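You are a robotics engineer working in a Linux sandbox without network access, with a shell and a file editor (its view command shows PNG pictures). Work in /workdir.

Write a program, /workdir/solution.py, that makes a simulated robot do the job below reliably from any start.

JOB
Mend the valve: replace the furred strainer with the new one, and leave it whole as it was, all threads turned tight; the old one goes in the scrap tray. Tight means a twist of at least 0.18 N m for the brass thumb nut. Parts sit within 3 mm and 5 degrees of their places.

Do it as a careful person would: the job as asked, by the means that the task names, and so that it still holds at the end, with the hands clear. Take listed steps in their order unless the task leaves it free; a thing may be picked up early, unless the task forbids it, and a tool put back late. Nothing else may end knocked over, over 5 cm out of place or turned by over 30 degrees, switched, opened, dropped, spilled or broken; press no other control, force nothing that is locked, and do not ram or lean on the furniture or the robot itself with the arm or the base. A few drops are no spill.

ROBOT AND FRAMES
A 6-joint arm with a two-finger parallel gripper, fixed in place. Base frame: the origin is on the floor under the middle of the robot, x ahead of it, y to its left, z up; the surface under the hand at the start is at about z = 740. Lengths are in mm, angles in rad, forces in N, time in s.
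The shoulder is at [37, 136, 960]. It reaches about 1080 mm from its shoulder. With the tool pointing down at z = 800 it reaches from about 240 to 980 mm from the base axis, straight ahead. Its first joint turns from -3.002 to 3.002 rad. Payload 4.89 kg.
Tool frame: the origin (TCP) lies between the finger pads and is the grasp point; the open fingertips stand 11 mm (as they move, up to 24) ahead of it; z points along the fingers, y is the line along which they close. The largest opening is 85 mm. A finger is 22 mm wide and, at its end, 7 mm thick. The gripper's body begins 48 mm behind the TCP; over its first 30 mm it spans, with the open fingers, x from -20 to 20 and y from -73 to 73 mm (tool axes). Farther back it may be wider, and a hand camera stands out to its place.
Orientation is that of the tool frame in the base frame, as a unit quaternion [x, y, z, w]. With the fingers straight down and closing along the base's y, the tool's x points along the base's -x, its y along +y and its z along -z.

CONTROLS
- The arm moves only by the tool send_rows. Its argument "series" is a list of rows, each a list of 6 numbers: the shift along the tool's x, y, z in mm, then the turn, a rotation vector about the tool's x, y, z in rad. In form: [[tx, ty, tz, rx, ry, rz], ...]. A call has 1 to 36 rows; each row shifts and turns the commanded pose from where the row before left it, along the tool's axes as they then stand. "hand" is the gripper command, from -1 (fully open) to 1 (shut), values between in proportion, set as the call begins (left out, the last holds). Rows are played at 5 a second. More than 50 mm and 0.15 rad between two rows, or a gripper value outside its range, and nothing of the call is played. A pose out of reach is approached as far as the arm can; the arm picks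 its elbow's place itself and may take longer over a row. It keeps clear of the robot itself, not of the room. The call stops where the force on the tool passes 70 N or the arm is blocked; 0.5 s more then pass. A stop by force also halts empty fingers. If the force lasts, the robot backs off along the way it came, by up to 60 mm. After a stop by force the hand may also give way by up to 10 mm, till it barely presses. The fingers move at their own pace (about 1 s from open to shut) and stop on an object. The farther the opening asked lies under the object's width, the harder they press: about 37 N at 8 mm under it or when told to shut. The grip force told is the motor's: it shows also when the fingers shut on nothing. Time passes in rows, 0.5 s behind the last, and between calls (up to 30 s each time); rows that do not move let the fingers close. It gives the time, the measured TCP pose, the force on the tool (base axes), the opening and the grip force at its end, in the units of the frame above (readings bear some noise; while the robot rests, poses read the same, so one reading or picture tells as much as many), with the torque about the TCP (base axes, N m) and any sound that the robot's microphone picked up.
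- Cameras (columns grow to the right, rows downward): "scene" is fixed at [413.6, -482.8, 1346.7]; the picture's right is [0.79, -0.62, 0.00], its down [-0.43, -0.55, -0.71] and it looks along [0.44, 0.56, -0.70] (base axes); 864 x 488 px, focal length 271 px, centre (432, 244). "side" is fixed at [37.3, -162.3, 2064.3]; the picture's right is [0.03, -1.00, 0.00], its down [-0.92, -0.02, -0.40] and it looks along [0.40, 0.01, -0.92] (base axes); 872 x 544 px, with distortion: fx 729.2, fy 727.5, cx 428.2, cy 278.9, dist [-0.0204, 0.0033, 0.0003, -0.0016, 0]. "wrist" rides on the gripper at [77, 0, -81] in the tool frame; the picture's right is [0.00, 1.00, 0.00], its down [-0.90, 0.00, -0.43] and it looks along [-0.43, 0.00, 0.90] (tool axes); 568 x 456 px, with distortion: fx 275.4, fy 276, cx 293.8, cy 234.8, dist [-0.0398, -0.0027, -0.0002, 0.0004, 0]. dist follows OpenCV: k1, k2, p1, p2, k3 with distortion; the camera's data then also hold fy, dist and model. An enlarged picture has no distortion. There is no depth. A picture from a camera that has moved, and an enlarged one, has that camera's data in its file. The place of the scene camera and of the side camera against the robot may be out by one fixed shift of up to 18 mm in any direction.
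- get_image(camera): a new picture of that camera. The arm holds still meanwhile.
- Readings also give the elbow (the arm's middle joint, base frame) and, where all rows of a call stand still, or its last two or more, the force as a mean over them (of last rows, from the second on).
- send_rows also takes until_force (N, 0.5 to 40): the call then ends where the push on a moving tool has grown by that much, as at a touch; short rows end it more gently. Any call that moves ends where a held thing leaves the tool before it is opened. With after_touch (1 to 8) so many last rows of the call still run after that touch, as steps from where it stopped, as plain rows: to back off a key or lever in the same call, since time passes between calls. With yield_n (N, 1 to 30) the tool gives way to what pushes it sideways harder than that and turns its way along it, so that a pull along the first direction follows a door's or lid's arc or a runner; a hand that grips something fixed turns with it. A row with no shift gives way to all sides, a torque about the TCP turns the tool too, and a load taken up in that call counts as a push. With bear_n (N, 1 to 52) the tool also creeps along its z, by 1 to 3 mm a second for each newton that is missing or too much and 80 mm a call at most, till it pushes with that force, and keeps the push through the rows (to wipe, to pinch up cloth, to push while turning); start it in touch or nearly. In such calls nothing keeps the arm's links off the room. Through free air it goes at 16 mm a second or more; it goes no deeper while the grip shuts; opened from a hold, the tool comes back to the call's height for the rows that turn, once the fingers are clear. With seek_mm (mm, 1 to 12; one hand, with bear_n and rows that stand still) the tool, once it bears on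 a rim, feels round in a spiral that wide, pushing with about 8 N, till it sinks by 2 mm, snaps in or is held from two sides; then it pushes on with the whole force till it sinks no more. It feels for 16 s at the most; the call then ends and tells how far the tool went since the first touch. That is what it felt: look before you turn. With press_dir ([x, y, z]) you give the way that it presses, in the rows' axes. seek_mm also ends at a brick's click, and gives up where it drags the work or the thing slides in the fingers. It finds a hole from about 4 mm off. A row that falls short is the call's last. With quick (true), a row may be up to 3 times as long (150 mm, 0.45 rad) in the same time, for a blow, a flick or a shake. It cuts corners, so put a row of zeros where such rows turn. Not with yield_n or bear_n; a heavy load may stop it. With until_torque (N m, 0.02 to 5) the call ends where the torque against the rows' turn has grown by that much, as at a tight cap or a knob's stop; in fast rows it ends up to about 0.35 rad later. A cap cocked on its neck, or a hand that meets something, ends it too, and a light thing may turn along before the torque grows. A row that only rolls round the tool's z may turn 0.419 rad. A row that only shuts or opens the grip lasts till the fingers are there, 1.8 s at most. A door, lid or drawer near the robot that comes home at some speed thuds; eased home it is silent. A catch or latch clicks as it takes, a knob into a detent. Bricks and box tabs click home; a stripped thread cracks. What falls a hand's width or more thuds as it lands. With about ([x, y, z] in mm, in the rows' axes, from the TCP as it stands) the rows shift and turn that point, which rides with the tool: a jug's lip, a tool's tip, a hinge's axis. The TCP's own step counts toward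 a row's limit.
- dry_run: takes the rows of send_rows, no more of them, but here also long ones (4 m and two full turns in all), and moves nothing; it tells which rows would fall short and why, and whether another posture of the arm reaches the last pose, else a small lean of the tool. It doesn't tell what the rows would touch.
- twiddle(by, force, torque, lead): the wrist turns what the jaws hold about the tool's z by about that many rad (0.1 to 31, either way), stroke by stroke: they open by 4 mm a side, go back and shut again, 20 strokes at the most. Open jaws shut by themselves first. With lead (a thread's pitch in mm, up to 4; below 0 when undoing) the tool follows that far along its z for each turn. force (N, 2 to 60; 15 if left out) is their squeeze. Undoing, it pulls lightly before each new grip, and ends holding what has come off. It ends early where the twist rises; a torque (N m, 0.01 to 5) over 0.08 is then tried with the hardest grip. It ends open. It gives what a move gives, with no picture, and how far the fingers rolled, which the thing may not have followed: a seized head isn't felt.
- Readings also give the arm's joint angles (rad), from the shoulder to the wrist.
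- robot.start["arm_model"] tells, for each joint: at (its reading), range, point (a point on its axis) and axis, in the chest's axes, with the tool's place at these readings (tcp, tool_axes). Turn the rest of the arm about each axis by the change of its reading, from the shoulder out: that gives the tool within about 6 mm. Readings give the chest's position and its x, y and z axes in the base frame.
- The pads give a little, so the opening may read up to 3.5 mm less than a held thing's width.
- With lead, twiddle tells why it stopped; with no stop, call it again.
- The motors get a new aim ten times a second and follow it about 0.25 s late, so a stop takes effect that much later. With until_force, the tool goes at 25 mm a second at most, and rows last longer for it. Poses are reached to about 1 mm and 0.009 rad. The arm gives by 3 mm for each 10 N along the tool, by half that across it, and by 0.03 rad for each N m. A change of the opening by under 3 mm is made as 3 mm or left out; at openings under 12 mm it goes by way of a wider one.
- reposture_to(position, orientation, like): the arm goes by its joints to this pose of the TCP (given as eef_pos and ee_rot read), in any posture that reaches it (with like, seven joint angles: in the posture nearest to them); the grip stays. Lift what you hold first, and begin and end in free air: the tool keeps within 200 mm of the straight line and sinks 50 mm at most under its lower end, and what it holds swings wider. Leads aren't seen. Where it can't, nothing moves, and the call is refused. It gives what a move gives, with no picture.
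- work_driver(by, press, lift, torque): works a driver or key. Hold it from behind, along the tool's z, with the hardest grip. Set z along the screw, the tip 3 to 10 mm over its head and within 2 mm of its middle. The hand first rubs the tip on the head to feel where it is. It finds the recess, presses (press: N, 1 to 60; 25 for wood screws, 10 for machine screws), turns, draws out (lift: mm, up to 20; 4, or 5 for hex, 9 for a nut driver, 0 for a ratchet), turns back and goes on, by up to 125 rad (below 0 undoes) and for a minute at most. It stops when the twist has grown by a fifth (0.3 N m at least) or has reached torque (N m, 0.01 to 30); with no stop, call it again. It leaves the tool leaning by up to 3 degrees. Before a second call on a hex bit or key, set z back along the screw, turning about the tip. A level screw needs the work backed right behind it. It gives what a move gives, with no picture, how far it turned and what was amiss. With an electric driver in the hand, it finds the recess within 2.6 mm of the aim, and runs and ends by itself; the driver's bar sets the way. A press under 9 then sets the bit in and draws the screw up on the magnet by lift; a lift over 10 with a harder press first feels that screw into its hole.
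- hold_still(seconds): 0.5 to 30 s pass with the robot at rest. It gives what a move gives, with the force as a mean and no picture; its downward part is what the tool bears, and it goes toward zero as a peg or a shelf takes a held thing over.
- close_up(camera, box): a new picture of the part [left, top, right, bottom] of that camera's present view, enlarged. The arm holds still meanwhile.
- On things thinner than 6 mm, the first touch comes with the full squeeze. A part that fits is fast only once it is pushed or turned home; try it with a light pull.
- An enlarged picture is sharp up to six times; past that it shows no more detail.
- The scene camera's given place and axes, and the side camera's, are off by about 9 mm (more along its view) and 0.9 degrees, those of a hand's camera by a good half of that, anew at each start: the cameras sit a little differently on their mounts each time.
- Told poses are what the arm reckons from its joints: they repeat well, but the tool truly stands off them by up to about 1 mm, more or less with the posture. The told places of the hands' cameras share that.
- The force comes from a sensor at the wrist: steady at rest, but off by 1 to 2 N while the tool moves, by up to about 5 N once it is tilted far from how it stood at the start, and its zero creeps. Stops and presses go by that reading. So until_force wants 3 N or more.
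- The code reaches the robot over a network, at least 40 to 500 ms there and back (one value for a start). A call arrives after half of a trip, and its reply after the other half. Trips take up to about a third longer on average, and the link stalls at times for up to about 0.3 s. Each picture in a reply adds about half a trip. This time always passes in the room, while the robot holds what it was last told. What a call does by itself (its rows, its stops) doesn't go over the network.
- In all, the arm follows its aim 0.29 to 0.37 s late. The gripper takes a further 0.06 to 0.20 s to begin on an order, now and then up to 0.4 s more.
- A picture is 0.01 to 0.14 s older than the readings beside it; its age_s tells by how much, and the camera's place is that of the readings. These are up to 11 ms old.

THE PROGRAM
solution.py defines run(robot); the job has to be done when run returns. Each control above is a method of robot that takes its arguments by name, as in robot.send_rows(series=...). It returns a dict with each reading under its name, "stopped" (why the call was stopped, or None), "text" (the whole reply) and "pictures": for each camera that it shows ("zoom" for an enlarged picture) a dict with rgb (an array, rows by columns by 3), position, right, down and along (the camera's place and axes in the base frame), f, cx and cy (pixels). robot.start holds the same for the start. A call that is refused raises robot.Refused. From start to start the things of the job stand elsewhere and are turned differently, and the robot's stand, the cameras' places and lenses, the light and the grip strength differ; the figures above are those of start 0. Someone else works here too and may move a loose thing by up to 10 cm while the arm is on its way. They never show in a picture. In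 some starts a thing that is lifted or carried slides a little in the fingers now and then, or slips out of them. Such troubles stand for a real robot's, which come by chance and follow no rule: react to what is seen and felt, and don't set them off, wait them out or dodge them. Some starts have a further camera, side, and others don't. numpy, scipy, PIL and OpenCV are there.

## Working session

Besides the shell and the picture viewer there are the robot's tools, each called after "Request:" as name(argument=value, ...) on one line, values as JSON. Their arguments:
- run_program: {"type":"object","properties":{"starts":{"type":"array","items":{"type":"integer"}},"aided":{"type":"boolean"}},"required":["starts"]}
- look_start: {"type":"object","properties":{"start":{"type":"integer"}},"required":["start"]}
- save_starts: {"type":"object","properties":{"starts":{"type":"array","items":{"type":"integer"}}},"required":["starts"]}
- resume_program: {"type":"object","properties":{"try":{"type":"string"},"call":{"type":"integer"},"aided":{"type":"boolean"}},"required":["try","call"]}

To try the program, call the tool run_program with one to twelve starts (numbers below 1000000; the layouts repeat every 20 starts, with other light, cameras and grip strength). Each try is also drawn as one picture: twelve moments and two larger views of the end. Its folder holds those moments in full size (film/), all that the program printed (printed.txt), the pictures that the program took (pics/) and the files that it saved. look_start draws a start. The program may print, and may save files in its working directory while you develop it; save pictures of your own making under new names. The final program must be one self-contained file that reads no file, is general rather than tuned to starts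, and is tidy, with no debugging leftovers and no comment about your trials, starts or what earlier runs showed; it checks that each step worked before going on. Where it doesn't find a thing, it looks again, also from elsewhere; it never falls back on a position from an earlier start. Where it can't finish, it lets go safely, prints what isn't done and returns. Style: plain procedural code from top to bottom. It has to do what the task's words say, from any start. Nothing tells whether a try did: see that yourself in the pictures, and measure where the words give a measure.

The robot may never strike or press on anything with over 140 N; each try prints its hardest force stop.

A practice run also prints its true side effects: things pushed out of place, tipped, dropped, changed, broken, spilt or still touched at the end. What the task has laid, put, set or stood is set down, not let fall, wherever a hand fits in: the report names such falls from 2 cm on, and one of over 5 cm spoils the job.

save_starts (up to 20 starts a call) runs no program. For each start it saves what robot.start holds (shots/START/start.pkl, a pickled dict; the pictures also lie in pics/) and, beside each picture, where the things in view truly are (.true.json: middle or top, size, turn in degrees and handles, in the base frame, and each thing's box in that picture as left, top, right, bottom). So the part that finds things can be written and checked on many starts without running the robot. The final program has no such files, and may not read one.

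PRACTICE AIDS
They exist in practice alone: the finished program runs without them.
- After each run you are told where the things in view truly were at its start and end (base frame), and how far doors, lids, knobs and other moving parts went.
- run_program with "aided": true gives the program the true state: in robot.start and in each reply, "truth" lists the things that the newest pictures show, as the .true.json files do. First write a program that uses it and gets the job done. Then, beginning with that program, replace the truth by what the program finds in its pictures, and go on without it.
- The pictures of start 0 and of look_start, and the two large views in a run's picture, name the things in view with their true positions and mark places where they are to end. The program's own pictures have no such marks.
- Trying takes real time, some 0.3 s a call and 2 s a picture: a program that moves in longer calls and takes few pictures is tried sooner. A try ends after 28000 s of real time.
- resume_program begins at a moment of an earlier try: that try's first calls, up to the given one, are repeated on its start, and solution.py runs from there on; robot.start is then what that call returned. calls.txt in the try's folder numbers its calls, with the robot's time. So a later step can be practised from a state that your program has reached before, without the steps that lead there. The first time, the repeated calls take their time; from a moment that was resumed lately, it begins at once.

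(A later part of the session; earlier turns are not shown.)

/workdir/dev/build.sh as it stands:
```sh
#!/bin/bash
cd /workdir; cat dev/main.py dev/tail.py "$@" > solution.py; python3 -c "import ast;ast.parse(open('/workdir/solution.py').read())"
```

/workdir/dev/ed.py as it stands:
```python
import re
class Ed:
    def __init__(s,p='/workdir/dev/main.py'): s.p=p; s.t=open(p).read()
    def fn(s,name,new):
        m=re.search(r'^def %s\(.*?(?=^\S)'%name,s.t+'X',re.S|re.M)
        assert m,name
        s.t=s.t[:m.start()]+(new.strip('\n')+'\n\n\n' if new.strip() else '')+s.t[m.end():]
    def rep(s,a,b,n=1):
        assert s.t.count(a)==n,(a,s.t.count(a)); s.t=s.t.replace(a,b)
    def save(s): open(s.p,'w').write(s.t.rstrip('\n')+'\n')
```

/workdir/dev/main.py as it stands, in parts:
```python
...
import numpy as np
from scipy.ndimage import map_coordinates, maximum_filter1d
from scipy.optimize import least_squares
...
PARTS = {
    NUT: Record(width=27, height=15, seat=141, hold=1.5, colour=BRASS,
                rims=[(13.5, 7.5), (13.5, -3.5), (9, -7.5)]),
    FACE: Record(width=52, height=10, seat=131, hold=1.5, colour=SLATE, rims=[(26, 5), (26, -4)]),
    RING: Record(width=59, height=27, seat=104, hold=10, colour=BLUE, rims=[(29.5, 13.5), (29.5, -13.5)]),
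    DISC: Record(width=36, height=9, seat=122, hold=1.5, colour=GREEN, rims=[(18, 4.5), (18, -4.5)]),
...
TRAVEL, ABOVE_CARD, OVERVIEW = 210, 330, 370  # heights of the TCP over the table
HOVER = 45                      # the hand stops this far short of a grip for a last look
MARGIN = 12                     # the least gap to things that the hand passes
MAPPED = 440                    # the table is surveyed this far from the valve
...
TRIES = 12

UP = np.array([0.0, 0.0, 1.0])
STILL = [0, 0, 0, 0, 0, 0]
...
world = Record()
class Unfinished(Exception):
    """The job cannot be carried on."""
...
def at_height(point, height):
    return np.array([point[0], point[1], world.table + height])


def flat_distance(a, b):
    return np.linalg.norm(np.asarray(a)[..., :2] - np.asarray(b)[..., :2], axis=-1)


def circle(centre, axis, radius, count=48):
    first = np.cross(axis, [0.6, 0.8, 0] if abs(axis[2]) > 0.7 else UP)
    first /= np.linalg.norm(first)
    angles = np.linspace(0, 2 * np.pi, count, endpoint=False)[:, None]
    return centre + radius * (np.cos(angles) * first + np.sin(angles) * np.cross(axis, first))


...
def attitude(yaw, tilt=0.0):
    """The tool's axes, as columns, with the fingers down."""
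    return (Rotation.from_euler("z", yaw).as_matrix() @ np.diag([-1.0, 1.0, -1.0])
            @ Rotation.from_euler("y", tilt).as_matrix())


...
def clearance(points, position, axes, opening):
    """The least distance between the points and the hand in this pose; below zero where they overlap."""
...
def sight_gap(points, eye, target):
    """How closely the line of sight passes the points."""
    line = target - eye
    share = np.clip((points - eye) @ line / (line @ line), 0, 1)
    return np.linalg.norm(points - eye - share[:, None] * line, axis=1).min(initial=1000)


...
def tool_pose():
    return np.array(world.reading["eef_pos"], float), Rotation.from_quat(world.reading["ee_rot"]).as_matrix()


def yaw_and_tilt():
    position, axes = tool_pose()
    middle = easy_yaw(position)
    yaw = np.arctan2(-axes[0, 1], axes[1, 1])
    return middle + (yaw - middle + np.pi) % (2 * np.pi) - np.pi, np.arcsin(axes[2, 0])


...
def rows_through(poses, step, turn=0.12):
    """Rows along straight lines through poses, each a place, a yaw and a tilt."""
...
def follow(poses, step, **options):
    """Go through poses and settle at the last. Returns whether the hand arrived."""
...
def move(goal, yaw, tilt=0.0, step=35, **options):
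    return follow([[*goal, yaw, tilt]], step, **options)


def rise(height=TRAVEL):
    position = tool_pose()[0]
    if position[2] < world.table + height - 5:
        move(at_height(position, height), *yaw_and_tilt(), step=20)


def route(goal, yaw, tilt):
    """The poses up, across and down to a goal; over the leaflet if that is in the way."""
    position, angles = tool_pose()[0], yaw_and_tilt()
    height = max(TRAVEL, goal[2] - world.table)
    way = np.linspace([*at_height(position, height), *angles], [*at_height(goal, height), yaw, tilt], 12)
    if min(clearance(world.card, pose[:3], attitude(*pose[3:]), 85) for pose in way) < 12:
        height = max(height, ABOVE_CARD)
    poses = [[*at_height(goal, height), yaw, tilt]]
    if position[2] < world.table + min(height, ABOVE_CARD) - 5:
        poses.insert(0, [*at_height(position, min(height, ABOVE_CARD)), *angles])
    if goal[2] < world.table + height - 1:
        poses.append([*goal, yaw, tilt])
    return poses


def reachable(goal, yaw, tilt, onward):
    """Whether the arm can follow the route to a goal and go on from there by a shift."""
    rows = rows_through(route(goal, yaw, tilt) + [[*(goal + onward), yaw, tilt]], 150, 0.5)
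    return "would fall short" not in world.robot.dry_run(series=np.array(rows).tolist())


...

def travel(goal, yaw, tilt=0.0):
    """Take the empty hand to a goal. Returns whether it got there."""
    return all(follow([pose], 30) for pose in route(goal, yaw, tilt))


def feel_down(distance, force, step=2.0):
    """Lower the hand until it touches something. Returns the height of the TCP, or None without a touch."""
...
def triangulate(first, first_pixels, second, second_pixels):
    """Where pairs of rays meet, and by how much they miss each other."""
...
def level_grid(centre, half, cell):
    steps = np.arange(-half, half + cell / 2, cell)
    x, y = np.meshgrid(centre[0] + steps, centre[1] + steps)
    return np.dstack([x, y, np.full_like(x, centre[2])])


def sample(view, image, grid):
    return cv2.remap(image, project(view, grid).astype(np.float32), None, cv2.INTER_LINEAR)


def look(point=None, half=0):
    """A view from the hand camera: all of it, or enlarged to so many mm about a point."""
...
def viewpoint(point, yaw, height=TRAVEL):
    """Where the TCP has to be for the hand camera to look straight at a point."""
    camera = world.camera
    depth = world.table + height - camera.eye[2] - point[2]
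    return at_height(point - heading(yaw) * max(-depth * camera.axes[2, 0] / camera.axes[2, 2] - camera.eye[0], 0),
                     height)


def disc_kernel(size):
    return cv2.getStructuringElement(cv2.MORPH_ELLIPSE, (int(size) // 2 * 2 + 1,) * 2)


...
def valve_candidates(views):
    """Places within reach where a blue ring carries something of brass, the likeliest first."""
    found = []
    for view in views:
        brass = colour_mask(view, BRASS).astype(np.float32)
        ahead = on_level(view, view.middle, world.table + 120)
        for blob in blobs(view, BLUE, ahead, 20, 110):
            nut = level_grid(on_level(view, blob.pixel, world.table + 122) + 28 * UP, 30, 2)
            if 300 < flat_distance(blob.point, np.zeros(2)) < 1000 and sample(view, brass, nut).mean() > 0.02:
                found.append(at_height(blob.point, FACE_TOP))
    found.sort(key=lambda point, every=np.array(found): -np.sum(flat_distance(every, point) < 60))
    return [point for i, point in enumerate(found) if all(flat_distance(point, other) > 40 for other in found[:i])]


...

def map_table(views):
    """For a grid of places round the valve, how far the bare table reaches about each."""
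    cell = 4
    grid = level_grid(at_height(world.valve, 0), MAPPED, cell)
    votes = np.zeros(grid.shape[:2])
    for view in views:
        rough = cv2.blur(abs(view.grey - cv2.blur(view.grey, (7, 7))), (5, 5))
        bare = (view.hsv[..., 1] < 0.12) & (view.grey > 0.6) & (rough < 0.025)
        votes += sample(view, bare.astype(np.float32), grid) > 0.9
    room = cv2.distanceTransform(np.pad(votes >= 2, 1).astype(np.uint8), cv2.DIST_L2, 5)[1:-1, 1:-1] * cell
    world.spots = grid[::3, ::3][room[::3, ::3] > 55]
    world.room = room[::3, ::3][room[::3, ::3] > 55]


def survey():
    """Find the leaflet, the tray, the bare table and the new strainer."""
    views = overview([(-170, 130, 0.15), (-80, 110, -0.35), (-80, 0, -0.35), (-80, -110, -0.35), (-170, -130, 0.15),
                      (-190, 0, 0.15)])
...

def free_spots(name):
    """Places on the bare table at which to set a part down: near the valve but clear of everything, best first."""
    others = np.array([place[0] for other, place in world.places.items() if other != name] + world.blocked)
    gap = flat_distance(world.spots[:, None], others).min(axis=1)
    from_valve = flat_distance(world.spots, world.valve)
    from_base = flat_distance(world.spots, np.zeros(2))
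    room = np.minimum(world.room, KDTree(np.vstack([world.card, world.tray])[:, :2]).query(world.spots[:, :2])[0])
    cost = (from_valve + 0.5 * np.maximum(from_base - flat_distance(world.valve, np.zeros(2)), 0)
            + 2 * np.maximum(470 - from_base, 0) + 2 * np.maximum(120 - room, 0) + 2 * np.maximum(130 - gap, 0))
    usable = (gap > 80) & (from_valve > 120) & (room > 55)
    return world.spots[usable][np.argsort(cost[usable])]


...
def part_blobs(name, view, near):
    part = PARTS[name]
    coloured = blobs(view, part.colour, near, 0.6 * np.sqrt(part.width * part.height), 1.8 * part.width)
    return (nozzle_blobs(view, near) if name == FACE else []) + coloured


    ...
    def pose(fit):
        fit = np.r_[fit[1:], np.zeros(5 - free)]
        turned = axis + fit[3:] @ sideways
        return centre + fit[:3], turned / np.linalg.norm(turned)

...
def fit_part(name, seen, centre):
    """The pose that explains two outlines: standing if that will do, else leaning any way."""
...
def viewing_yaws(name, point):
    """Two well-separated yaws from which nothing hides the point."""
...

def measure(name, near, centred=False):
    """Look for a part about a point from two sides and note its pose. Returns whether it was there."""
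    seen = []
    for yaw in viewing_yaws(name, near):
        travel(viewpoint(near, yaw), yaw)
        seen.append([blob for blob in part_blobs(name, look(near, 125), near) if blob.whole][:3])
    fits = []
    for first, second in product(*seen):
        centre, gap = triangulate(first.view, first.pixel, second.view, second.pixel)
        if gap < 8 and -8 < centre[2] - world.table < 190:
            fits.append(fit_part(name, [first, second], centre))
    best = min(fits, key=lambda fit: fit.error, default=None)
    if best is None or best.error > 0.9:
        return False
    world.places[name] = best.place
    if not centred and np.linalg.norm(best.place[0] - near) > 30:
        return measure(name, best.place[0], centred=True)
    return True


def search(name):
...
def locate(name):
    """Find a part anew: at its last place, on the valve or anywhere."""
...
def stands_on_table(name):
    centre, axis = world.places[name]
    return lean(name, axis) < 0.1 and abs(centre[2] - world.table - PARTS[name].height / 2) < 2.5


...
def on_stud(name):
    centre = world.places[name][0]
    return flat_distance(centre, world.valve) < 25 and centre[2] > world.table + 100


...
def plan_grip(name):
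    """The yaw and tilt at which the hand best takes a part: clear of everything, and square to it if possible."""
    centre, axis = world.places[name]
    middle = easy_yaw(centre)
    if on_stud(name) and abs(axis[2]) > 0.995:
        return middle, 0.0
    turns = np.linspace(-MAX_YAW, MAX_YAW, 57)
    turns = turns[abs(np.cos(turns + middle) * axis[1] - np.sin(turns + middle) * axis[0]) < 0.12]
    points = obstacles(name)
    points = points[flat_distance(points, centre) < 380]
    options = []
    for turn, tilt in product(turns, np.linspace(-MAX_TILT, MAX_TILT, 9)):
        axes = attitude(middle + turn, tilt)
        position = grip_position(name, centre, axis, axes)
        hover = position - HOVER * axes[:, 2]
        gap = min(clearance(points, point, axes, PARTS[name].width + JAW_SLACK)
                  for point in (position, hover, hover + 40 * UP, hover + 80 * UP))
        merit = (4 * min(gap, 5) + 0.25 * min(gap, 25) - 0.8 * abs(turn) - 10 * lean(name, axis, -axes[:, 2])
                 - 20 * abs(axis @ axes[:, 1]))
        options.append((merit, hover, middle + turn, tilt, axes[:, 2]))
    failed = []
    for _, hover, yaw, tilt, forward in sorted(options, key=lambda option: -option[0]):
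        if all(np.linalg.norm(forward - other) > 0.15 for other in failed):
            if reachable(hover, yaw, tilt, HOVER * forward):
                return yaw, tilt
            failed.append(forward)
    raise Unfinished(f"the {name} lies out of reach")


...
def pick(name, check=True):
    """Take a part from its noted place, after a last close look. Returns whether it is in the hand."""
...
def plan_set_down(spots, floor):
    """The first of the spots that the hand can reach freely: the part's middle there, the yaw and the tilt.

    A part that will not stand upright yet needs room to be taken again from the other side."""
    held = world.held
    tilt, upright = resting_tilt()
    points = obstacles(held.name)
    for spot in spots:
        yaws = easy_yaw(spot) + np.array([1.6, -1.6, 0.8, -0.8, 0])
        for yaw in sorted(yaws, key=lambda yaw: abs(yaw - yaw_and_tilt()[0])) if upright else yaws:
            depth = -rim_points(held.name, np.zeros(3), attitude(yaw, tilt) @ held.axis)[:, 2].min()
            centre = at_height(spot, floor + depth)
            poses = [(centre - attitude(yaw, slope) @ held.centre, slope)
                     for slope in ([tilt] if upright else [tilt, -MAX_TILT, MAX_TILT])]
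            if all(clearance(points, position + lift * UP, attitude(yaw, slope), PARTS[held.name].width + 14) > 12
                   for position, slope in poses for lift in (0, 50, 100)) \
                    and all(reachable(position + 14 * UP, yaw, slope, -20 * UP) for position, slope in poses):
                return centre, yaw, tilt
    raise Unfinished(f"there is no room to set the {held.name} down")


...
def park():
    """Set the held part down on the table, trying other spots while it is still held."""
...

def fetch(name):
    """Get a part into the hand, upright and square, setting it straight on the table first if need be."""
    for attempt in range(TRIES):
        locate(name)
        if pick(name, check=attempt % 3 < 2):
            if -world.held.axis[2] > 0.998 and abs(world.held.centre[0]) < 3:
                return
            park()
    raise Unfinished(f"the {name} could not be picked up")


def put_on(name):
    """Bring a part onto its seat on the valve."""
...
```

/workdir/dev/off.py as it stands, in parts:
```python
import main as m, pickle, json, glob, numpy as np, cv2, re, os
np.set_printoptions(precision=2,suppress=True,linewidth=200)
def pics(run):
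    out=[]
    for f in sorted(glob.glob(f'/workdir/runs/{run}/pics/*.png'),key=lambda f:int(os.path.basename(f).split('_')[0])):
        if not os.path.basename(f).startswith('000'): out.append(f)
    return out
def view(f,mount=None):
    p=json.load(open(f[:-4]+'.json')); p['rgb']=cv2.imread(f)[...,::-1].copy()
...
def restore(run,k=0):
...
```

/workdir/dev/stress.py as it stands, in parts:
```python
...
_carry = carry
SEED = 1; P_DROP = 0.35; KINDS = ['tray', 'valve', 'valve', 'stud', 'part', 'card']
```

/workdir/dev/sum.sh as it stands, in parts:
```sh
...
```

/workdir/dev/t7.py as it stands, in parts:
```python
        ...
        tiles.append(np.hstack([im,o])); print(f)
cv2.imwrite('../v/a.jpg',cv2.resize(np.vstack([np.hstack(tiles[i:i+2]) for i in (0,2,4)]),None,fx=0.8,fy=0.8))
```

```bash
cd /workdir/dev; python3 - <<'E'
from ed import Ed
e=Ed()
e.fn('rise','''
def rise(height=TRAVEL):
    """Go straight up; where the arm cannot follow that, straighten the hand on the way."""
    top = at_height(tool_pose()[0], height)
    yaw, tilt = yaw_and_tilt()
    return tool_pose()[0][2] > top[2] - 5 or move(top, yaw, tilt, step=30) or move(top, yaw, step=10, until_force=12)
''')
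e.fn('route','''
def route(goal, yaw, tilt):
    """The poses up, across and down to a goal; over the leaflet if that is in the way."""
    position, angles = tool_pose()[0], yaw_and_tilt()
    height = max(TRAVEL, goal[2] - world.table)
    way = np.linspace([*at_height(position, height), *angles], [*at_height(goal, height), yaw, tilt], 12)
    if min(clearance(world.card, pose[:3], attitude(*pose[3:]), 85) for pose in way) < MARGIN:
        height = max(height, ABOVE_CARD)
    return ([*at_height(position, min(height, ABOVE_CARD)), *angles], [*at_height(goal, height), yaw, tilt],
            [*goal, yaw, tilt])
''')
e.fn('reachable','''
def reachable(position, yaw, tilt):
    """Whether the arm can come down to a pose, go in along the fingers and rise from there again."""
    hover = position - HOVER * attitude(yaw, tilt)[:, 2]
    poses = [*route(hover, yaw, tilt)[1:], [*(position - 4 * UP), yaw, tilt], [*at_height(position, TRAVEL), yaw, tilt]]
    return "would fall short" not in world.robot.dry_run(series=np.array(rows_through(poses, 150, 0.5)).tolist())
''')
e.fn('travel','''
def travel(goal, yaw, tilt=0.0):
    """Take the empty hand to a goal. Returns whether it got there."""
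    up, across, down = route(goal, yaw, tilt)
    return rise(up[2] - world.table) and follow([across], 30) and (down[2] > across[2] - 1 or follow([down], 30))
''')
e.rep("options.append((merit, hover, middle + turn, tilt, axes[:, 2]))","options.append((merit, position, middle + turn, tilt, axes[:, 2]))")
e.rep("for _, hover, yaw, tilt, forward in sorted","for _, position, yaw, tilt, forward in sorted")
e.rep("reachable(hover, yaw, tilt, HOVER * forward)","reachable(position, yaw, tilt)")
e.rep("PARTS[held.name].width + 14) > 12\n","PARTS[held.name].width + 14) > MARGIN\n")
e.rep("reachable(position + 14 * UP, yaw, slope, -20 * UP)","reachable(position, yaw, slope)")
e.fn('map_table','''
def map_table(views):
    """For a grid of places round the valve, how far the bare table reaches about each and how far off its edge is."""
    cell = 4
    grid = level_grid(at_height(world.valve, 0), MAPPED, cell)
    votes = np.zeros(grid.shape[:2])
    for view in views:
        rough = cv2.blur(abs(view.grey - cv2.blur(view.grey, (7, 7))), (5, 5))
        bare = (view.hsv[..., 1] < 0.12) & (view.grey > 0.6) & (rough < 0.025)
        votes += sample(view, bare.astype(np.float32), grid) > 0.9
    room = distance_transform_edt(np.pad(votes >= 2, 1))[1:-1, 1:-1] * cell
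    beyond = cv2.morphologyEx((votes == 0).astype(np.uint8), cv2.MORPH_OPEN, disc_kernel(170 / cell)) > 0
    beyond &= flat_distance(grid, BASE) < flat_distance(world.valve, BASE)
    from_edge = distance_transform_edt(np.pad(~beyond, 1))[1:-1, 1:-1] * cell
    chosen = (room > 55) & (np.indices(room.shape) % 3 == 0).all(axis=0)
    world.spots, world.room, world.from_edge = grid[chosen], room[chosen], from_edge[chosen]
''')
e.fn('free_spots','''
def free_spots(name):
    """Places at which to set a part down, best first: near the valve, but clear of things and of the table's edge."""
    others = np.array([place[0] for other, place in world.places.items() if other != name] + world.blocked)
    gap = flat_distance(world.spots[:, None], others).min(axis=1)
    from_valve, from_base = flat_distance(world.spots, world.valve), flat_distance(world.spots, BASE)
    room = np.minimum(world.room, KDTree(np.vstack([world.card, world.tray])[:, :2]).query(world.spots[:, :2])[0])
    shortfalls = np.maximum([470 - from_base, from_base - 800, 100 - room, 120 - gap, (280 - world.from_edge) / 3], 0)
    usable = (gap > 80) & (from_valve > 120) & (room > 55)
    return world.spots[usable][np.argsort((from_valve + 2 * shortfalls.sum(axis=0))[usable])]
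''')
e.rep("flat_distance(blob.point, np.zeros(2))","flat_distance(blob.point, BASE)")
e.rep("UP = np.array","BASE = np.zeros(3)\nUP = np.array")
e.rep("import map_coordinates,","import distance_transform_edt, map_coordinates,")
e.fn('measure','''
def measure(name, near, centred=False):
    """Look for a part about a point from two sides and note its pose. Returns whether it was there."""
    seen = []
    for yaw in viewing_yaws(name, near):
        travel(viewpoint(near, yaw), yaw)
        seen.append([blob for blob in part_blobs(name, look(near, 125), near) if blob.whole][:3])
    fits = []
    for first, second in product(*seen):
        centre, gap = triangulate(first.view, first.pixel, second.view, second.pixel)
        if gap < 8 and -8 < centre[2] - world.table < 190 and flat_distance(first.view.eye, second.view.eye) > 50:
            fits.append(fit_part(name, [first, second], centre))
    best = min(fits, key=lambda fit: fit.error, default=None)
    if best is None or best.error > (1.8 if sight_gap(world.card, *best.place) > 12 else 0.6):
        return False
    world.places[name] = best.place
    if not centred and np.linalg.norm(best.place[0] - near) > 30:
        return measure(name, best.place[0], centred=True)
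    return True
''')
e.rep("(1.8 if sight_gap(world.card, *best.place) > 12 else 0.6)","(0.6 if on_card(best.place[0]) else 1.8)")
e.rep('''def measure(name''','''def on_card(point):
    """Whether a point lies on the leaflet, which has pictures of the parts."""
    return np.any(np.linalg.norm(world.card - point, axis=1) < 14)


def measure(name''')
e.fn('fetch','''
def fetch(name):
    """Get a part into the hand, upright and square, setting it straight on the table first if need be."""
    for attempt in range(TRIES):
        locate(name)
        if pick(name, check=attempt % 3 < 2):
            square = -world.held.axis[2] > 0.998 and abs(world.held.centre[0]) < 3
            if square and (stands_on_table(name) or on_stud(name)):
                return
            park()
    raise Unfinished(f"the {name} could not be picked up")
''')
e.save()
E
cat > t9.py <<'E'
from off import *
tiles=[]
for run in sorted(r for r in os.listdir('../runs') if r[:3] in ('023','024'))[:18]:
    restore(run,0); w=m.world
    V=[view(f) for f in pics(run) if 'wrist' in f][:6]
    m.map_table(V)
    grid=m.level_grid(m.at_height(w.valve,0),440,3)
    im=np.median([m.sample(v,v.grey,grid)+0 for v in V],axis=0); im=np.maximum(im,m.sample(V[-1],V[-1].grey,grid))
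    im=cv2.cvtColor(np.clip(im*170,0,255).astype(np.uint8),cv2.COLOR_GRAY2BGR)
    px=lambda p:tuple(((p[:2]-grid[0,0,:2])/3).astype(int).tolist())
    for p,e in zip(w.spots,w.from_edge): cv2.circle(im,px(p),0,(0,0,255) if e<150 else (0,160,255) if e<280 else (0,160,0),-1)
    for p in w.card[::7]: cv2.circle(im,px(p),0,(255,0,255),-1)
    for i,n in enumerate((m.NUT,m.FACE,m.RING,m.DISC)):
        s=m.free_spots(n)[0]; w.places[n]=(s,m.UP); cv2.circle(im,px(s),int(m.PARTS[n].width/6),(255,0,0),2); cv2.putText(im,str(i),px(s),0,0.5,(0,0,0),1)
    cv2.circle(im,px(w.places[m.NEW][0]),7,(0,255,255),2)
    tiles.append(im)
cv2.imwrite('../v/a.jpg',np.vstack([np.hstack(tiles[i:i+6]) for i in (0,6,12)]))
E
python3 t9.py
```

```text
(no output)
```

View /workdir/v/a.jpg

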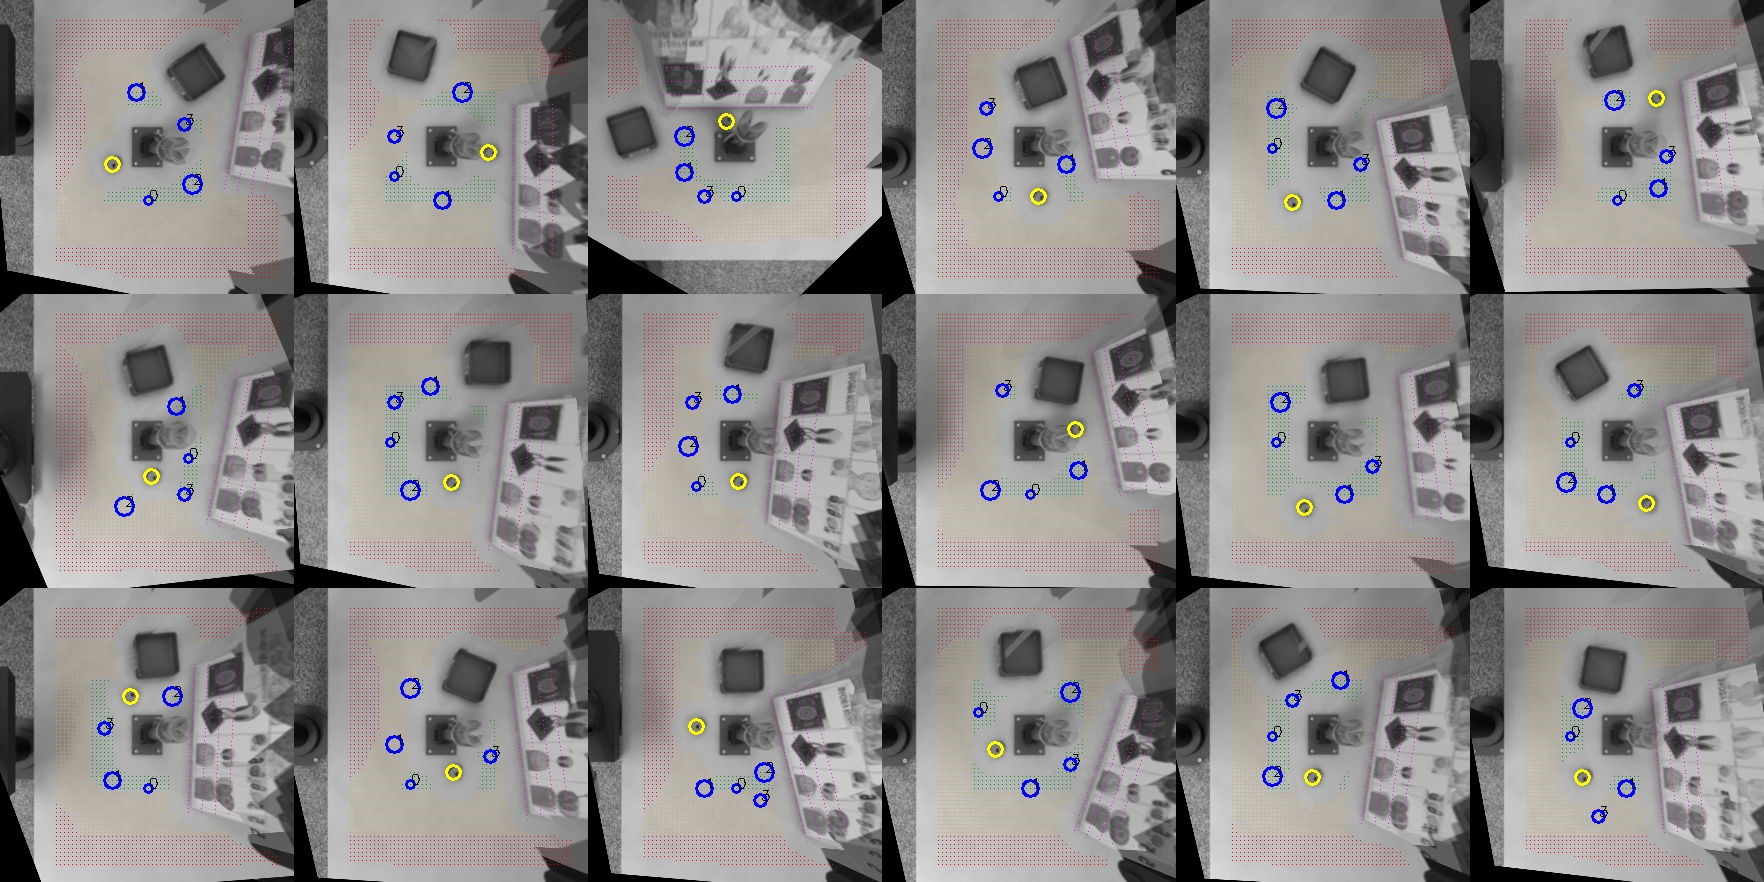

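```bash
cd /workdir/dev; python3 - <<'E'
from ed import Ed
e=Ed()
e.fn('map_table','''
def map_table(views):
    """For a grid of places round the valve, how far the bare table reaches about each."""
    cell = 4
    grid = level_grid(at_height(world.valve, 0), MAPPED, cell)
    votes = np.zeros(grid.shape[:2])
    for view in views:
        rough = cv2.blur(abs(view.grey - cv2.blur(view.grey, (7, 7))), (5, 5))
        bare = (view.hsv[..., 1] < 0.12) & (view.grey > 0.6) & (rough < 0.025)
        votes += sample(view, bare.astype(np.float32), grid) > 0.9
    room = distance_transform_edt(np.pad(votes >= 2, 1))[1:-1:3, 1:-1:3] * cell
    world.spots, world.room = grid[::3, ::3][room > 55], room[room > 55]
''')
e.fn('free_spots','''
def free_spots(name):
    """Places at which to set a part down, best first.

    A good one is near the valve, clear of other things, in easy reach and not toward the table's near edge."""
    others = np.array([place[0] for other, place in world.places.items() if other != name] + world.blocked)
    gap = flat_distance(world.spots[:, None], others).min(axis=1)
    from_valve, from_base = flat_distance(world.spots, world.valve), flat_distance(world.spots, BASE)
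    room = np.minimum(world.room, KDTree(np.vstack([world.card, world.tray])[:, :2]).query(world.spots[:, :2])[0])
    toward_edge = flat_distance(world.valve, BASE) - from_base
    faults = np.maximum([470 - from_base, from_base - 800, 105 - room, 125 - gap, toward_edge / 4], 0).sum(axis=0)
    usable = (gap > 80) & (from_valve > 120) & (room > 55)
    return world.spots[usable][np.argsort((from_valve + 2 * faults)[usable])]
''')
e.save()
E
sed -i 's/for p,e in zip(w.spots,w.from_edge): .*/for p in w.spots: cv2.circle(im,px(p),0,(0,160,0),-1)/' t9.py; python3 t9.py
```

```text
(no output)
```

View /workdir/v/a.jpg

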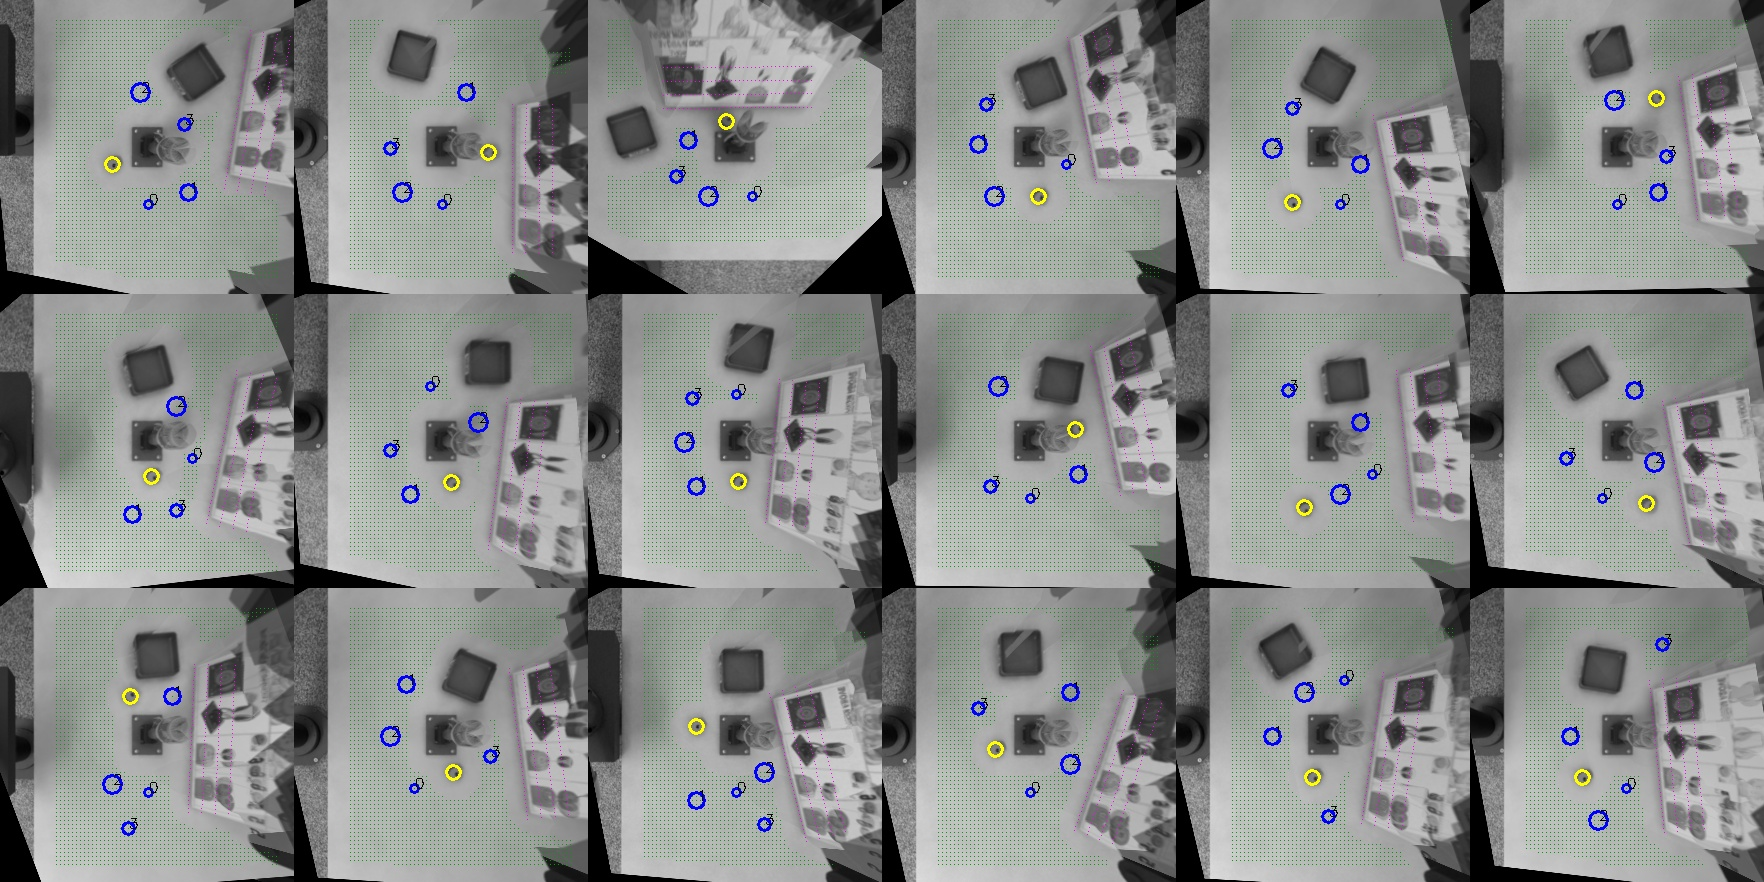

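```bash
cd /workdir/dev; sed -i 's/(from_valve > 120)/(from_valve > 140)/' main.py; sed -i "s/KINDS = .*/KINDS = ['tray', 'tray', 'valve', 'valve', 'part', 'card']/; s/P_DROP = 0.35/P_DROP = 0.4/" stress.py; ./build.sh dev/stress.py
```

```text
(no output)
```

Request:
run_program(starts=[135,136,137,138,139,140,143,147], aided=true)

```text
start 135: the program ran to its end; ended at 1036 s after 559 calls; force stops 0; side effects: none; picture: runs/029_start135/film.png
truly, at the start (base frame, mm): new strainer middle [394.0, 36.0, 749.0], turned 45.0 degrees; blue bumper ring middle [509.0, 60.0, 858.0], turned -90.0 degrees; spray face middle [509.0, 60.0, 876.0], turned -90.0 degrees; brass thumb nut middle [509.0, 60.0, 889.0], turned -90.0 degrees; scrap tray top [522.0, -124.0, 744.0], turned -92.0 degrees; scrap tray middle [522.0, -124.0, 752.0], turned -92.0 degrees
truly, at the end (base frame, mm): new strainer middle [509.0, 60.0, 853.0], turned -14.0 degrees; blue bumper ring middle [509.0, 60.0, 858.0], turned -77.0 degrees; spray face middle [509.0, 61.0, 876.0], turned -112.0 degrees; brass thumb nut middle [509.0, 60.0, 889.0], turned 119.0 degrees; furred strainer middle [522.0, -123.0, 753.0], turned -109.0 degrees; scrap tray top [522.0, -124.0, 744.0], turned -92.0 degrees; leaflet middle [764.0, 132.0, 873.0], turned -104.0 degrees; scrap tray middle [522.0, -124.0, 752.0], turned -92.0 degrees
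The valve is mended and its nut is tight; the furred strainer is in the scrap tray.

start 136: the program ran to its end; ended at 1010 s after 558 calls; force stops 0; side effects: none; picture: runs/029_start136/film.png
truly, at the start (base frame, mm): new strainer middle [559.0, 55.0, 749.0], turned -116.0 degrees; blue bumper ring middle [659.0, 10.0, 858.0], turned -90.0 degrees; spray face middle [659.0, 10.0, 876.0], turned -90.0 degrees; brass thumb nut middle [659.0, 10.0, 889.0], turned -90.0 degrees; scrap tray top [625.0, -224.0, 744.0], turned -92.0 degrees; scrap tray middle [625.0, -224.0, 752.0], turned -92.0 degrees
truly, at the end (base frame, mm): new strainer middle [658.0, 11.0, 853.0], turned -116.0 degrees; blue bumper ring middle [659.0, 10.0, 858.0], turned -133.0 degrees; spray face middle [659.0, 10.0, 876.0], turned -98.0 degrees; brass thumb nut middle [659.0, 10.0, 889.0], turned -65.0 degrees; furred strainer middle [624.0, -227.0, 753.0], turned -109.0 degrees; scrap tray top [623.0, -224.0, 744.0], turned -92.0 degrees; scrap tray middle [623.0, -224.0, 752.0], turned -92.0 degrees; leaflet middle [964.0, 123.0, 873.0], turned -71.0 degrees
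The valve is mended and its nut is tight; the furred strainer is in the scrap tray.

start 137: the program ran to its end; ended at 1003 s after 518 calls; force stops 0; side effects: none; picture: runs/029_start137/film.png
truly, at the start (base frame, mm): new strainer middle [630.0, 137.0, 749.0], turned -46.0 degrees; blue bumper ring middle [659.0, 10.0, 858.0], turned -90.0 degrees; spray face middle [659.0, 10.0, 876.0], turned -90.0 degrees; brass thumb nut middle [659.0, 10.0, 889.0], turned -90.0 degrees; scrap tray top [542.0, -230.0, 744.0], turned -121.0 degrees
truly, at the end (base frame, mm): new strainer middle [660.0, 10.0, 853.0], turned -46.0 degrees; blue bumper ring middle [659.0, 11.0, 858.0], turned -68.0 degrees; spray face middle [659.0, 9.0, 876.0], turned -95.0 degrees; brass thumb nut middle [659.0, 10.0, 889.0], turned -65.0 degrees; furred strainer middle [541.0, -230.0, 753.0], turned -70.0 degrees; scrap tray top [542.0, -230.0, 744.0], turned -121.0 degrees; leaflet middle [905.0, 68.0, 873.0], turned -82.0 degrees; scrap tray middle [542.0, -230.0, 752.0], turned -121.0 degrees
The valve is mended and its nut is tight; the furred strainer is in the scrap tray.

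start 138: the program ran to its end; ended at 735 s after 413 calls; force stops 0; side effects: none; picture: runs/029_start138/film.png
truly, at the start (base frame, mm): new strainer middle [507.0, 188.0, 749.0], turned 65.0 degrees; blue bumper ring middle [609.0, 60.0, 858.0], turned -90.0 degrees; spray face middle [609.0, 60.0, 876.0], turned -90.0 degrees; brass thumb nut middle [609.0, 60.0, 889.0], turned -90.0 degrees; scrap tray top [559.0, -128.0, 744.0], turned -80.0 degrees
truly, at the end (base frame, mm): new strainer middle [529.0, -160.0, 753.0], turned 30.0 degrees; flow disc middle [638.0, 304.0, 744.0], turned -68.0 degrees; blue bumper ring middle [553.0, 316.0, 754.0], turned -87.0 degrees; spray face middle [469.0, 66.0, 745.0], turned -92.0 degrees; brass thumb nut middle [636.0, 221.0, 747.0], turned 34.0 degrees; furred strainer middle [562.0, -127.0, 753.0], turned -110.0 degrees; scrap tray top [560.0, -127.0, 744.0], turned -80.0 degrees; scrap tray middle [560.0, -127.0, 752.0], turned -80.0 degrees
Stopped: the new strainer could not be picked up. Not done: put on the new strainer, put on the flow disc, put on the bumper ring, put on the spray face, tighten the thumb nut.

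start 139: the program ran to its end; ended at 653 s after 372 calls; force stops 0; side effects: none; picture: runs/029_start139/film.png
truly, at the start (base frame, mm): new strainer middle [585.0, 193.0, 749.0], turned -164.0 degrees; blue bumper ring middle [559.0, 60.0, 858.0], turned -90.0 degrees; spray face middle [559.0, 60.0, 876.0], turned -90.0 degrees; brass thumb nut middle [559.0, 60.0, 889.0], turned -90.0 degrees; scrap tray top [461.0, -189.0, 744.0], turned -64.0 degrees
truly, at the end (base frame, mm): new strainer middle [546.0, -42.0, 749.0], turned -82.0 degrees; flow disc middle [456.0, -44.0, 744.0], turned -105.0 degrees; blue bumper ring middle [550.0, 317.0, 754.0], turned -117.0 degrees; spray face middle [455.0, 208.0, 745.0], turned -73.0 degrees; brass thumb nut middle [563.0, -81.0, 747.0], turned 5.0 degrees; furred strainer middle [459.0, -191.0, 753.0], turned -74.0 degrees; scrap tray top [461.0, -189.0, 744.0], turned -64.0 degrees; scrap tray middle [461.0, -189.0, 752.0], turned -64.0 degrees; leaflet middle [749.0, 34.0, 873.0], turned -90.0 degrees
Stopped: the new strainer was not found. Not done: put on the new strainer, put on the flow disc, put on the bumper ring, put on the spray face, tighten the thumb nut.

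start 140: the program ran to its end; ended at 538 s after 310 calls; force stops 0; side effects: none; picture: runs/029_start140/film.png
truly, at the start (base frame, mm): new strainer middle [416.0, 70.0, 749.0], turned 71.0 degrees; blue bumper ring middle [509.0, -90.0, 858.0], turned -90.0 degrees; spray face middle [509.0, -90.0, 876.0], turned -90.0 degrees; brass thumb nut middle [509.0, -90.0, 889.0], turned -90.0 degrees; scrap tray top [488.0, -362.0, 744.0], turned -65.0 degrees
truly, at the end (base frame, mm): new strainer middle [416.0, 70.0, 749.0], turned 71.0 degrees; blue bumper ring middle [509.0, -90.0, 858.0], turned -90.0 degrees; spray face middle [509.0, -90.0, 876.0], turned -90.0 degrees; brass thumb nut middle [454.0, -385.0, 751.0], turned 162.0 degrees; scrap tray top [490.0, -360.0, 744.0], turned -63.0 degrees; scrap tray middle [490.0, -360.0, 752.0], turned -63.0 degrees
Stopped: the thumb nut could not be taken off. Not done: take off the thumb nut, take off the spray face, take off the bumper ring, take off the flow disc, scrap the furred strainer, put on the new strainer, put on the flow disc, put on the bumper ring, put on the spray face, tighten the thumb nut.

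start 143: the program ran to its end; ended at 1060 s after 668 calls; force stops 0; side effects: none; picture: runs/029_start143/film.png
truly, at the start (base frame, mm): new strainer middle [537.0, -734.0, 749.0], turned 3.0 degrees; blue bumper ring middle [560.0, -659.0, 858.0], turned -180.0 degrees; spray face middle [560.0, -659.0, 876.0], turned -180.0 degrees; brass thumb nut middle [560.0, -659.0, 889.0], turned -180.0 degrees; scrap tray top [258.0, -696.0, 744.0], turned 162.0 degrees
truly, at the end (base frame, mm): new strainer middle [560.0, -659.0, 853.0], turned -8.0 degrees; blue bumper ring middle [561.0, -659.0, 858.0], turned -105.0 degrees; spray face middle [559.0, -659.0, 876.0], turned -75.0 degrees; brass thumb nut middle [560.0, -659.0, 889.0], turned 34.0 degrees; furred strainer middle [257.0, -696.0, 753.0], turned 158.0 degrees; scrap tray top [258.0, -696.0, 744.0], turned 162.0 degrees; leaflet middle [563.0, -875.0, 873.0], turned 180.0 degrees; scrap tray middle [258.0, -696.0, 752.0], turned 162.0 degrees
The valve is mended and its nut is tight; the furred strainer is in the scrap tray.

start 147: the program ran to its end; ended at 1224 s after 580 calls; force stops 0; side effects: none; picture: runs/029_start147/film.png
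truly, at the start (base frame, mm): new strainer middle [524.0, 68.0, 749.0], turned -111.0 degrees; blue bumper ring middle [509.0, -40.0, 858.0], turned -90.0 degrees; spray face middle [509.0, -40.0, 876.0], turned -90.0 degrees; brass thumb nut middle [509.0, -40.0, 889.0], turned -90.0 degrees; scrap tray top [505.0, -242.0, 744.0], turned -105.0 degrees
truly, at the end (base frame, mm): new strainer middle [510.0, -40.0, 853.0], turned -106.0 degrees; blue bumper ring middle [509.0, -40.0, 858.0], turned -98.0 degrees; spray face middle [508.0, -40.0, 876.0], turned -95.0 degrees; brass thumb nut middle [509.0, -40.0, 889.0], turned -36.0 degrees; furred strainer middle [507.0, -244.0, 753.0], turned -120.0 degrees; scrap tray top [505.0, -242.0, 744.0], turned -105.0 degrees; scrap tray middle [505.0, -242.0, 752.0], turned -105.0 degrees; leaflet middle [832.0, -1.0, 873.0], turned -79.0 degrees
The valve is mended and its nut is tight; the furred strainer is in the scrap tray.
```

```bash
cd /workdir; dev/sum.sh 029
```

```text
== 029_start135 0.30 
[118 t=204]    !! STRESS valve thumb nut [549. 100.] 177 -0.0
[212 t=375]    !! STRESS card flow disc [620.  38.] 105 -0.0
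[261 t=463]    !! STRESS card new strainer [616.  38.] 96 -0.0
[281 t=496]    !! STRESS part new strainer [ 516. -166.] 65 -0.24
[304 t=535]    !! STRESS tray new strainer [ 513. -148.] 75 0.46
== 029_start136 0.31 
[145 t=251]    !! STRESS valve bumper ring [729.  36.] 139 -0.0
[231 t=414]    !! STRESS valve flow disc [610. -19.] 153 -0.0
[237 t=423] measure flow disc False [609.9  -19.9  749.94] truth [442, -3, 744] tilt 0 
      +1 more
[261 t=469]    !! STRESS valve flow disc [708.  45.] 141 -0.0
[285 t=507]    !! STRESS part flow disc [ 582. -242.] 61 0.0
[302 t=539] pick flow disc False None 48.5 0.2 truth [592, -242, 748] tilt 180 
[318 t=563] pick flow disc False None 48.5 0.2 truth [592, -242, 748] tilt 180 
[362 t=643]    !! STRESS part flow disc [761. -22.] 110 -0.28
== 029_start137 0.30 
[226 t=427]    !! STRESS valve flow disc [725.  15.] 135 0.0
[237 t=448] pick flow disc False None 48.4 0.0 truth [727, 12, 744] tilt 0 
[258 t=496]    !! STRESS part flow disc [491. -29.] 66 0.42
[280 t=537]    !! STRESS valve flow disc [625. -39.] 148 0.0
[300 t=571]    !! STRESS tray flow disc [ 537. -219.] 63 -0.47
[343 t=654]    !! STRESS part flow disc [648. 219.] 87 0.4
== 029_start138 
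[146 t=262]    !! STRESS tray bumper ring [ 563. -146.] 65 -0.14
[228 t=415]    !! STRESS tray new strainer [ 571. -174.] 64 0.02
[234 t=425] measure new strainer False [ 571.3  -175.    749.44] truth [529, -160, 753] tilt 180 
[249 t=454] pick new strainer False None 51.9 0.1 truth [529, -160, 753] tilt 180 
[263 t=478] pick new strainer False None 51.9 0.0 truth [529, -160, 753] tilt 180 
[279 t=506] pick new strainer False None 51.9 0.1 truth [529, -160, 753] tilt 180 
[293 t=530] pick new strainer False None 51.9 0.1 truth [529, -160, 753] tilt 180 
[307 t=553] pick new strainer False None 51.9 0.2 truth [529, -160, 753] tilt 180 
[323 t=581] pick new strainer False None 51.9 0.0 truth [529, -160, 753] tilt 180 
[337 t=604] pick new strainer False None 51.9 0.1 truth [529, -160, 753] tilt 180 
[351 t=628] pick new strainer False None 51.9 0.0 truth [529, -160, 753] tilt 180 
[367 t=656] pick new strainer False None 51.9 0.1 truth [529, -159, 753] tilt 180 
[381 t=680] pick new strainer False None 51.9 0.1 truth [529, -159, 753] tilt 180 
[395 t=703] pick new strainer False None 51.9 0.2 truth [529, -159, 753] tilt 180 
[411 t=731] pick new strainer False None 52.5 0.0 truth [529, -160, 753] tilt 180 
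== 029_start139 
[146 t=246]    !! STRESS valve bumper ring [604. 119.] 139 -0.0
[228 t=393]    !! STRESS tray new strainer [ 520. -178.] 65 -0.08
[294 t=514]    !! STRESS part new strainer [467. -44.] 60 0.0
[314 t=545]    !! STRESS valve new strainer [546.  -2.] 145 -0.0
[324 t=562] measure new strainer False [546.5  -42.41 747.81] truth [546, -42, 749] tilt 180 
      +8 more
== 029_start140 
[118 t=205]    !! STRESS tray thumb nut [ 474. -428.] 62 0.2
[136 t=242] pick thumb nut False None 39.4 0.1 truth [451, -383, 751] tilt 180 
[155 t=279] pick thumb nut False None 43.7 0.0 truth [452, -383, 751] tilt 180 
[169 t=303] pick thumb nut False None 39.8 0.0 truth [452, -383, 751] tilt 180 
[189 t=339] pick thumb nut False None 42.9 0.0 truth [454, -383, 751] tilt 180 
[205 t=365] pick thumb nut False None 39.8 0.1 truth [454, -383, 751] tilt 180 
[222 t=394] pick thumb nut False None 39.8 0.1 truth [454, -384, 751] tilt 180 
[239 t=417] pick thumb nut False None 39.4 0.0 truth [454, -384, 751] tilt 180 
[255 t=445] pick thumb nut False None 38.6 0.1 truth [454, -384, 751] tilt 180 
[272 t=468] pick thumb nut False None 38.6 0.0 truth [454, -385, 751] tilt 180 
[286 t=495] pick thumb nut False None 38.6 0.2 truth [454, -385, 751] tilt 180 
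[302 t=526] pick thumb nut False None 39.4 0.1 truth [454, -385, 751] tilt 180 
== 029_start143 0.29 
[117 t=203]    !! STRESS part thumb nut [ 547. -754.] 173 0.39
[262 t=301]    !! STRESS valve thumb nut [ 614. -655.] 179 -0.0
[268 t=310] measure thumb nut False [ 617.3  -660.8   750.34] truth [504, -478, 747] tilt 0 
      +2 more
[413 t=584]    !! STRESS tray flow disc [ 256. -698.] 62 -0.23
[476 t=697]    !! STRESS card bumper ring [ 557. -737.] 139 -0.0
[515 t=766]    !! STRESS valve spray face [ 496. -646.] 171 0.0
== 029_start147 0.29 
[204 t=423]    !! STRESS tray new strainer [ 550. -210.] 69 -0.4
[222 t=462] pick new strainer False None 52.0 0.1 truth [506, -200, 763] tilt 90 
[236 t=491] pick new strainer False None 52.0 0.1 truth [506, -200, 763] tilt 90 
[260 t=540]    !! STRESS card new strainer [710.   2.] 99 -0.0
[325 t=679]    !! STRESS part flow disc [ 499. -260.] 63 0.26
[349 t=735]    !! STRESS part flow disc [459. 223.] 75 -0.0
[373 t=783]    !! STRESS part flow disc [494. 191.] 76 0.0
[409 t=862]    !!  row 5: DROP None [479.4, 115.5, 805.5] [-1.2, -0.4, -0.4] 49.3
[430 t=898]    !!  row 7: DROP None [485.2, 93.5, 831.9] [-1, -0.1, -0.4] 48.3
```

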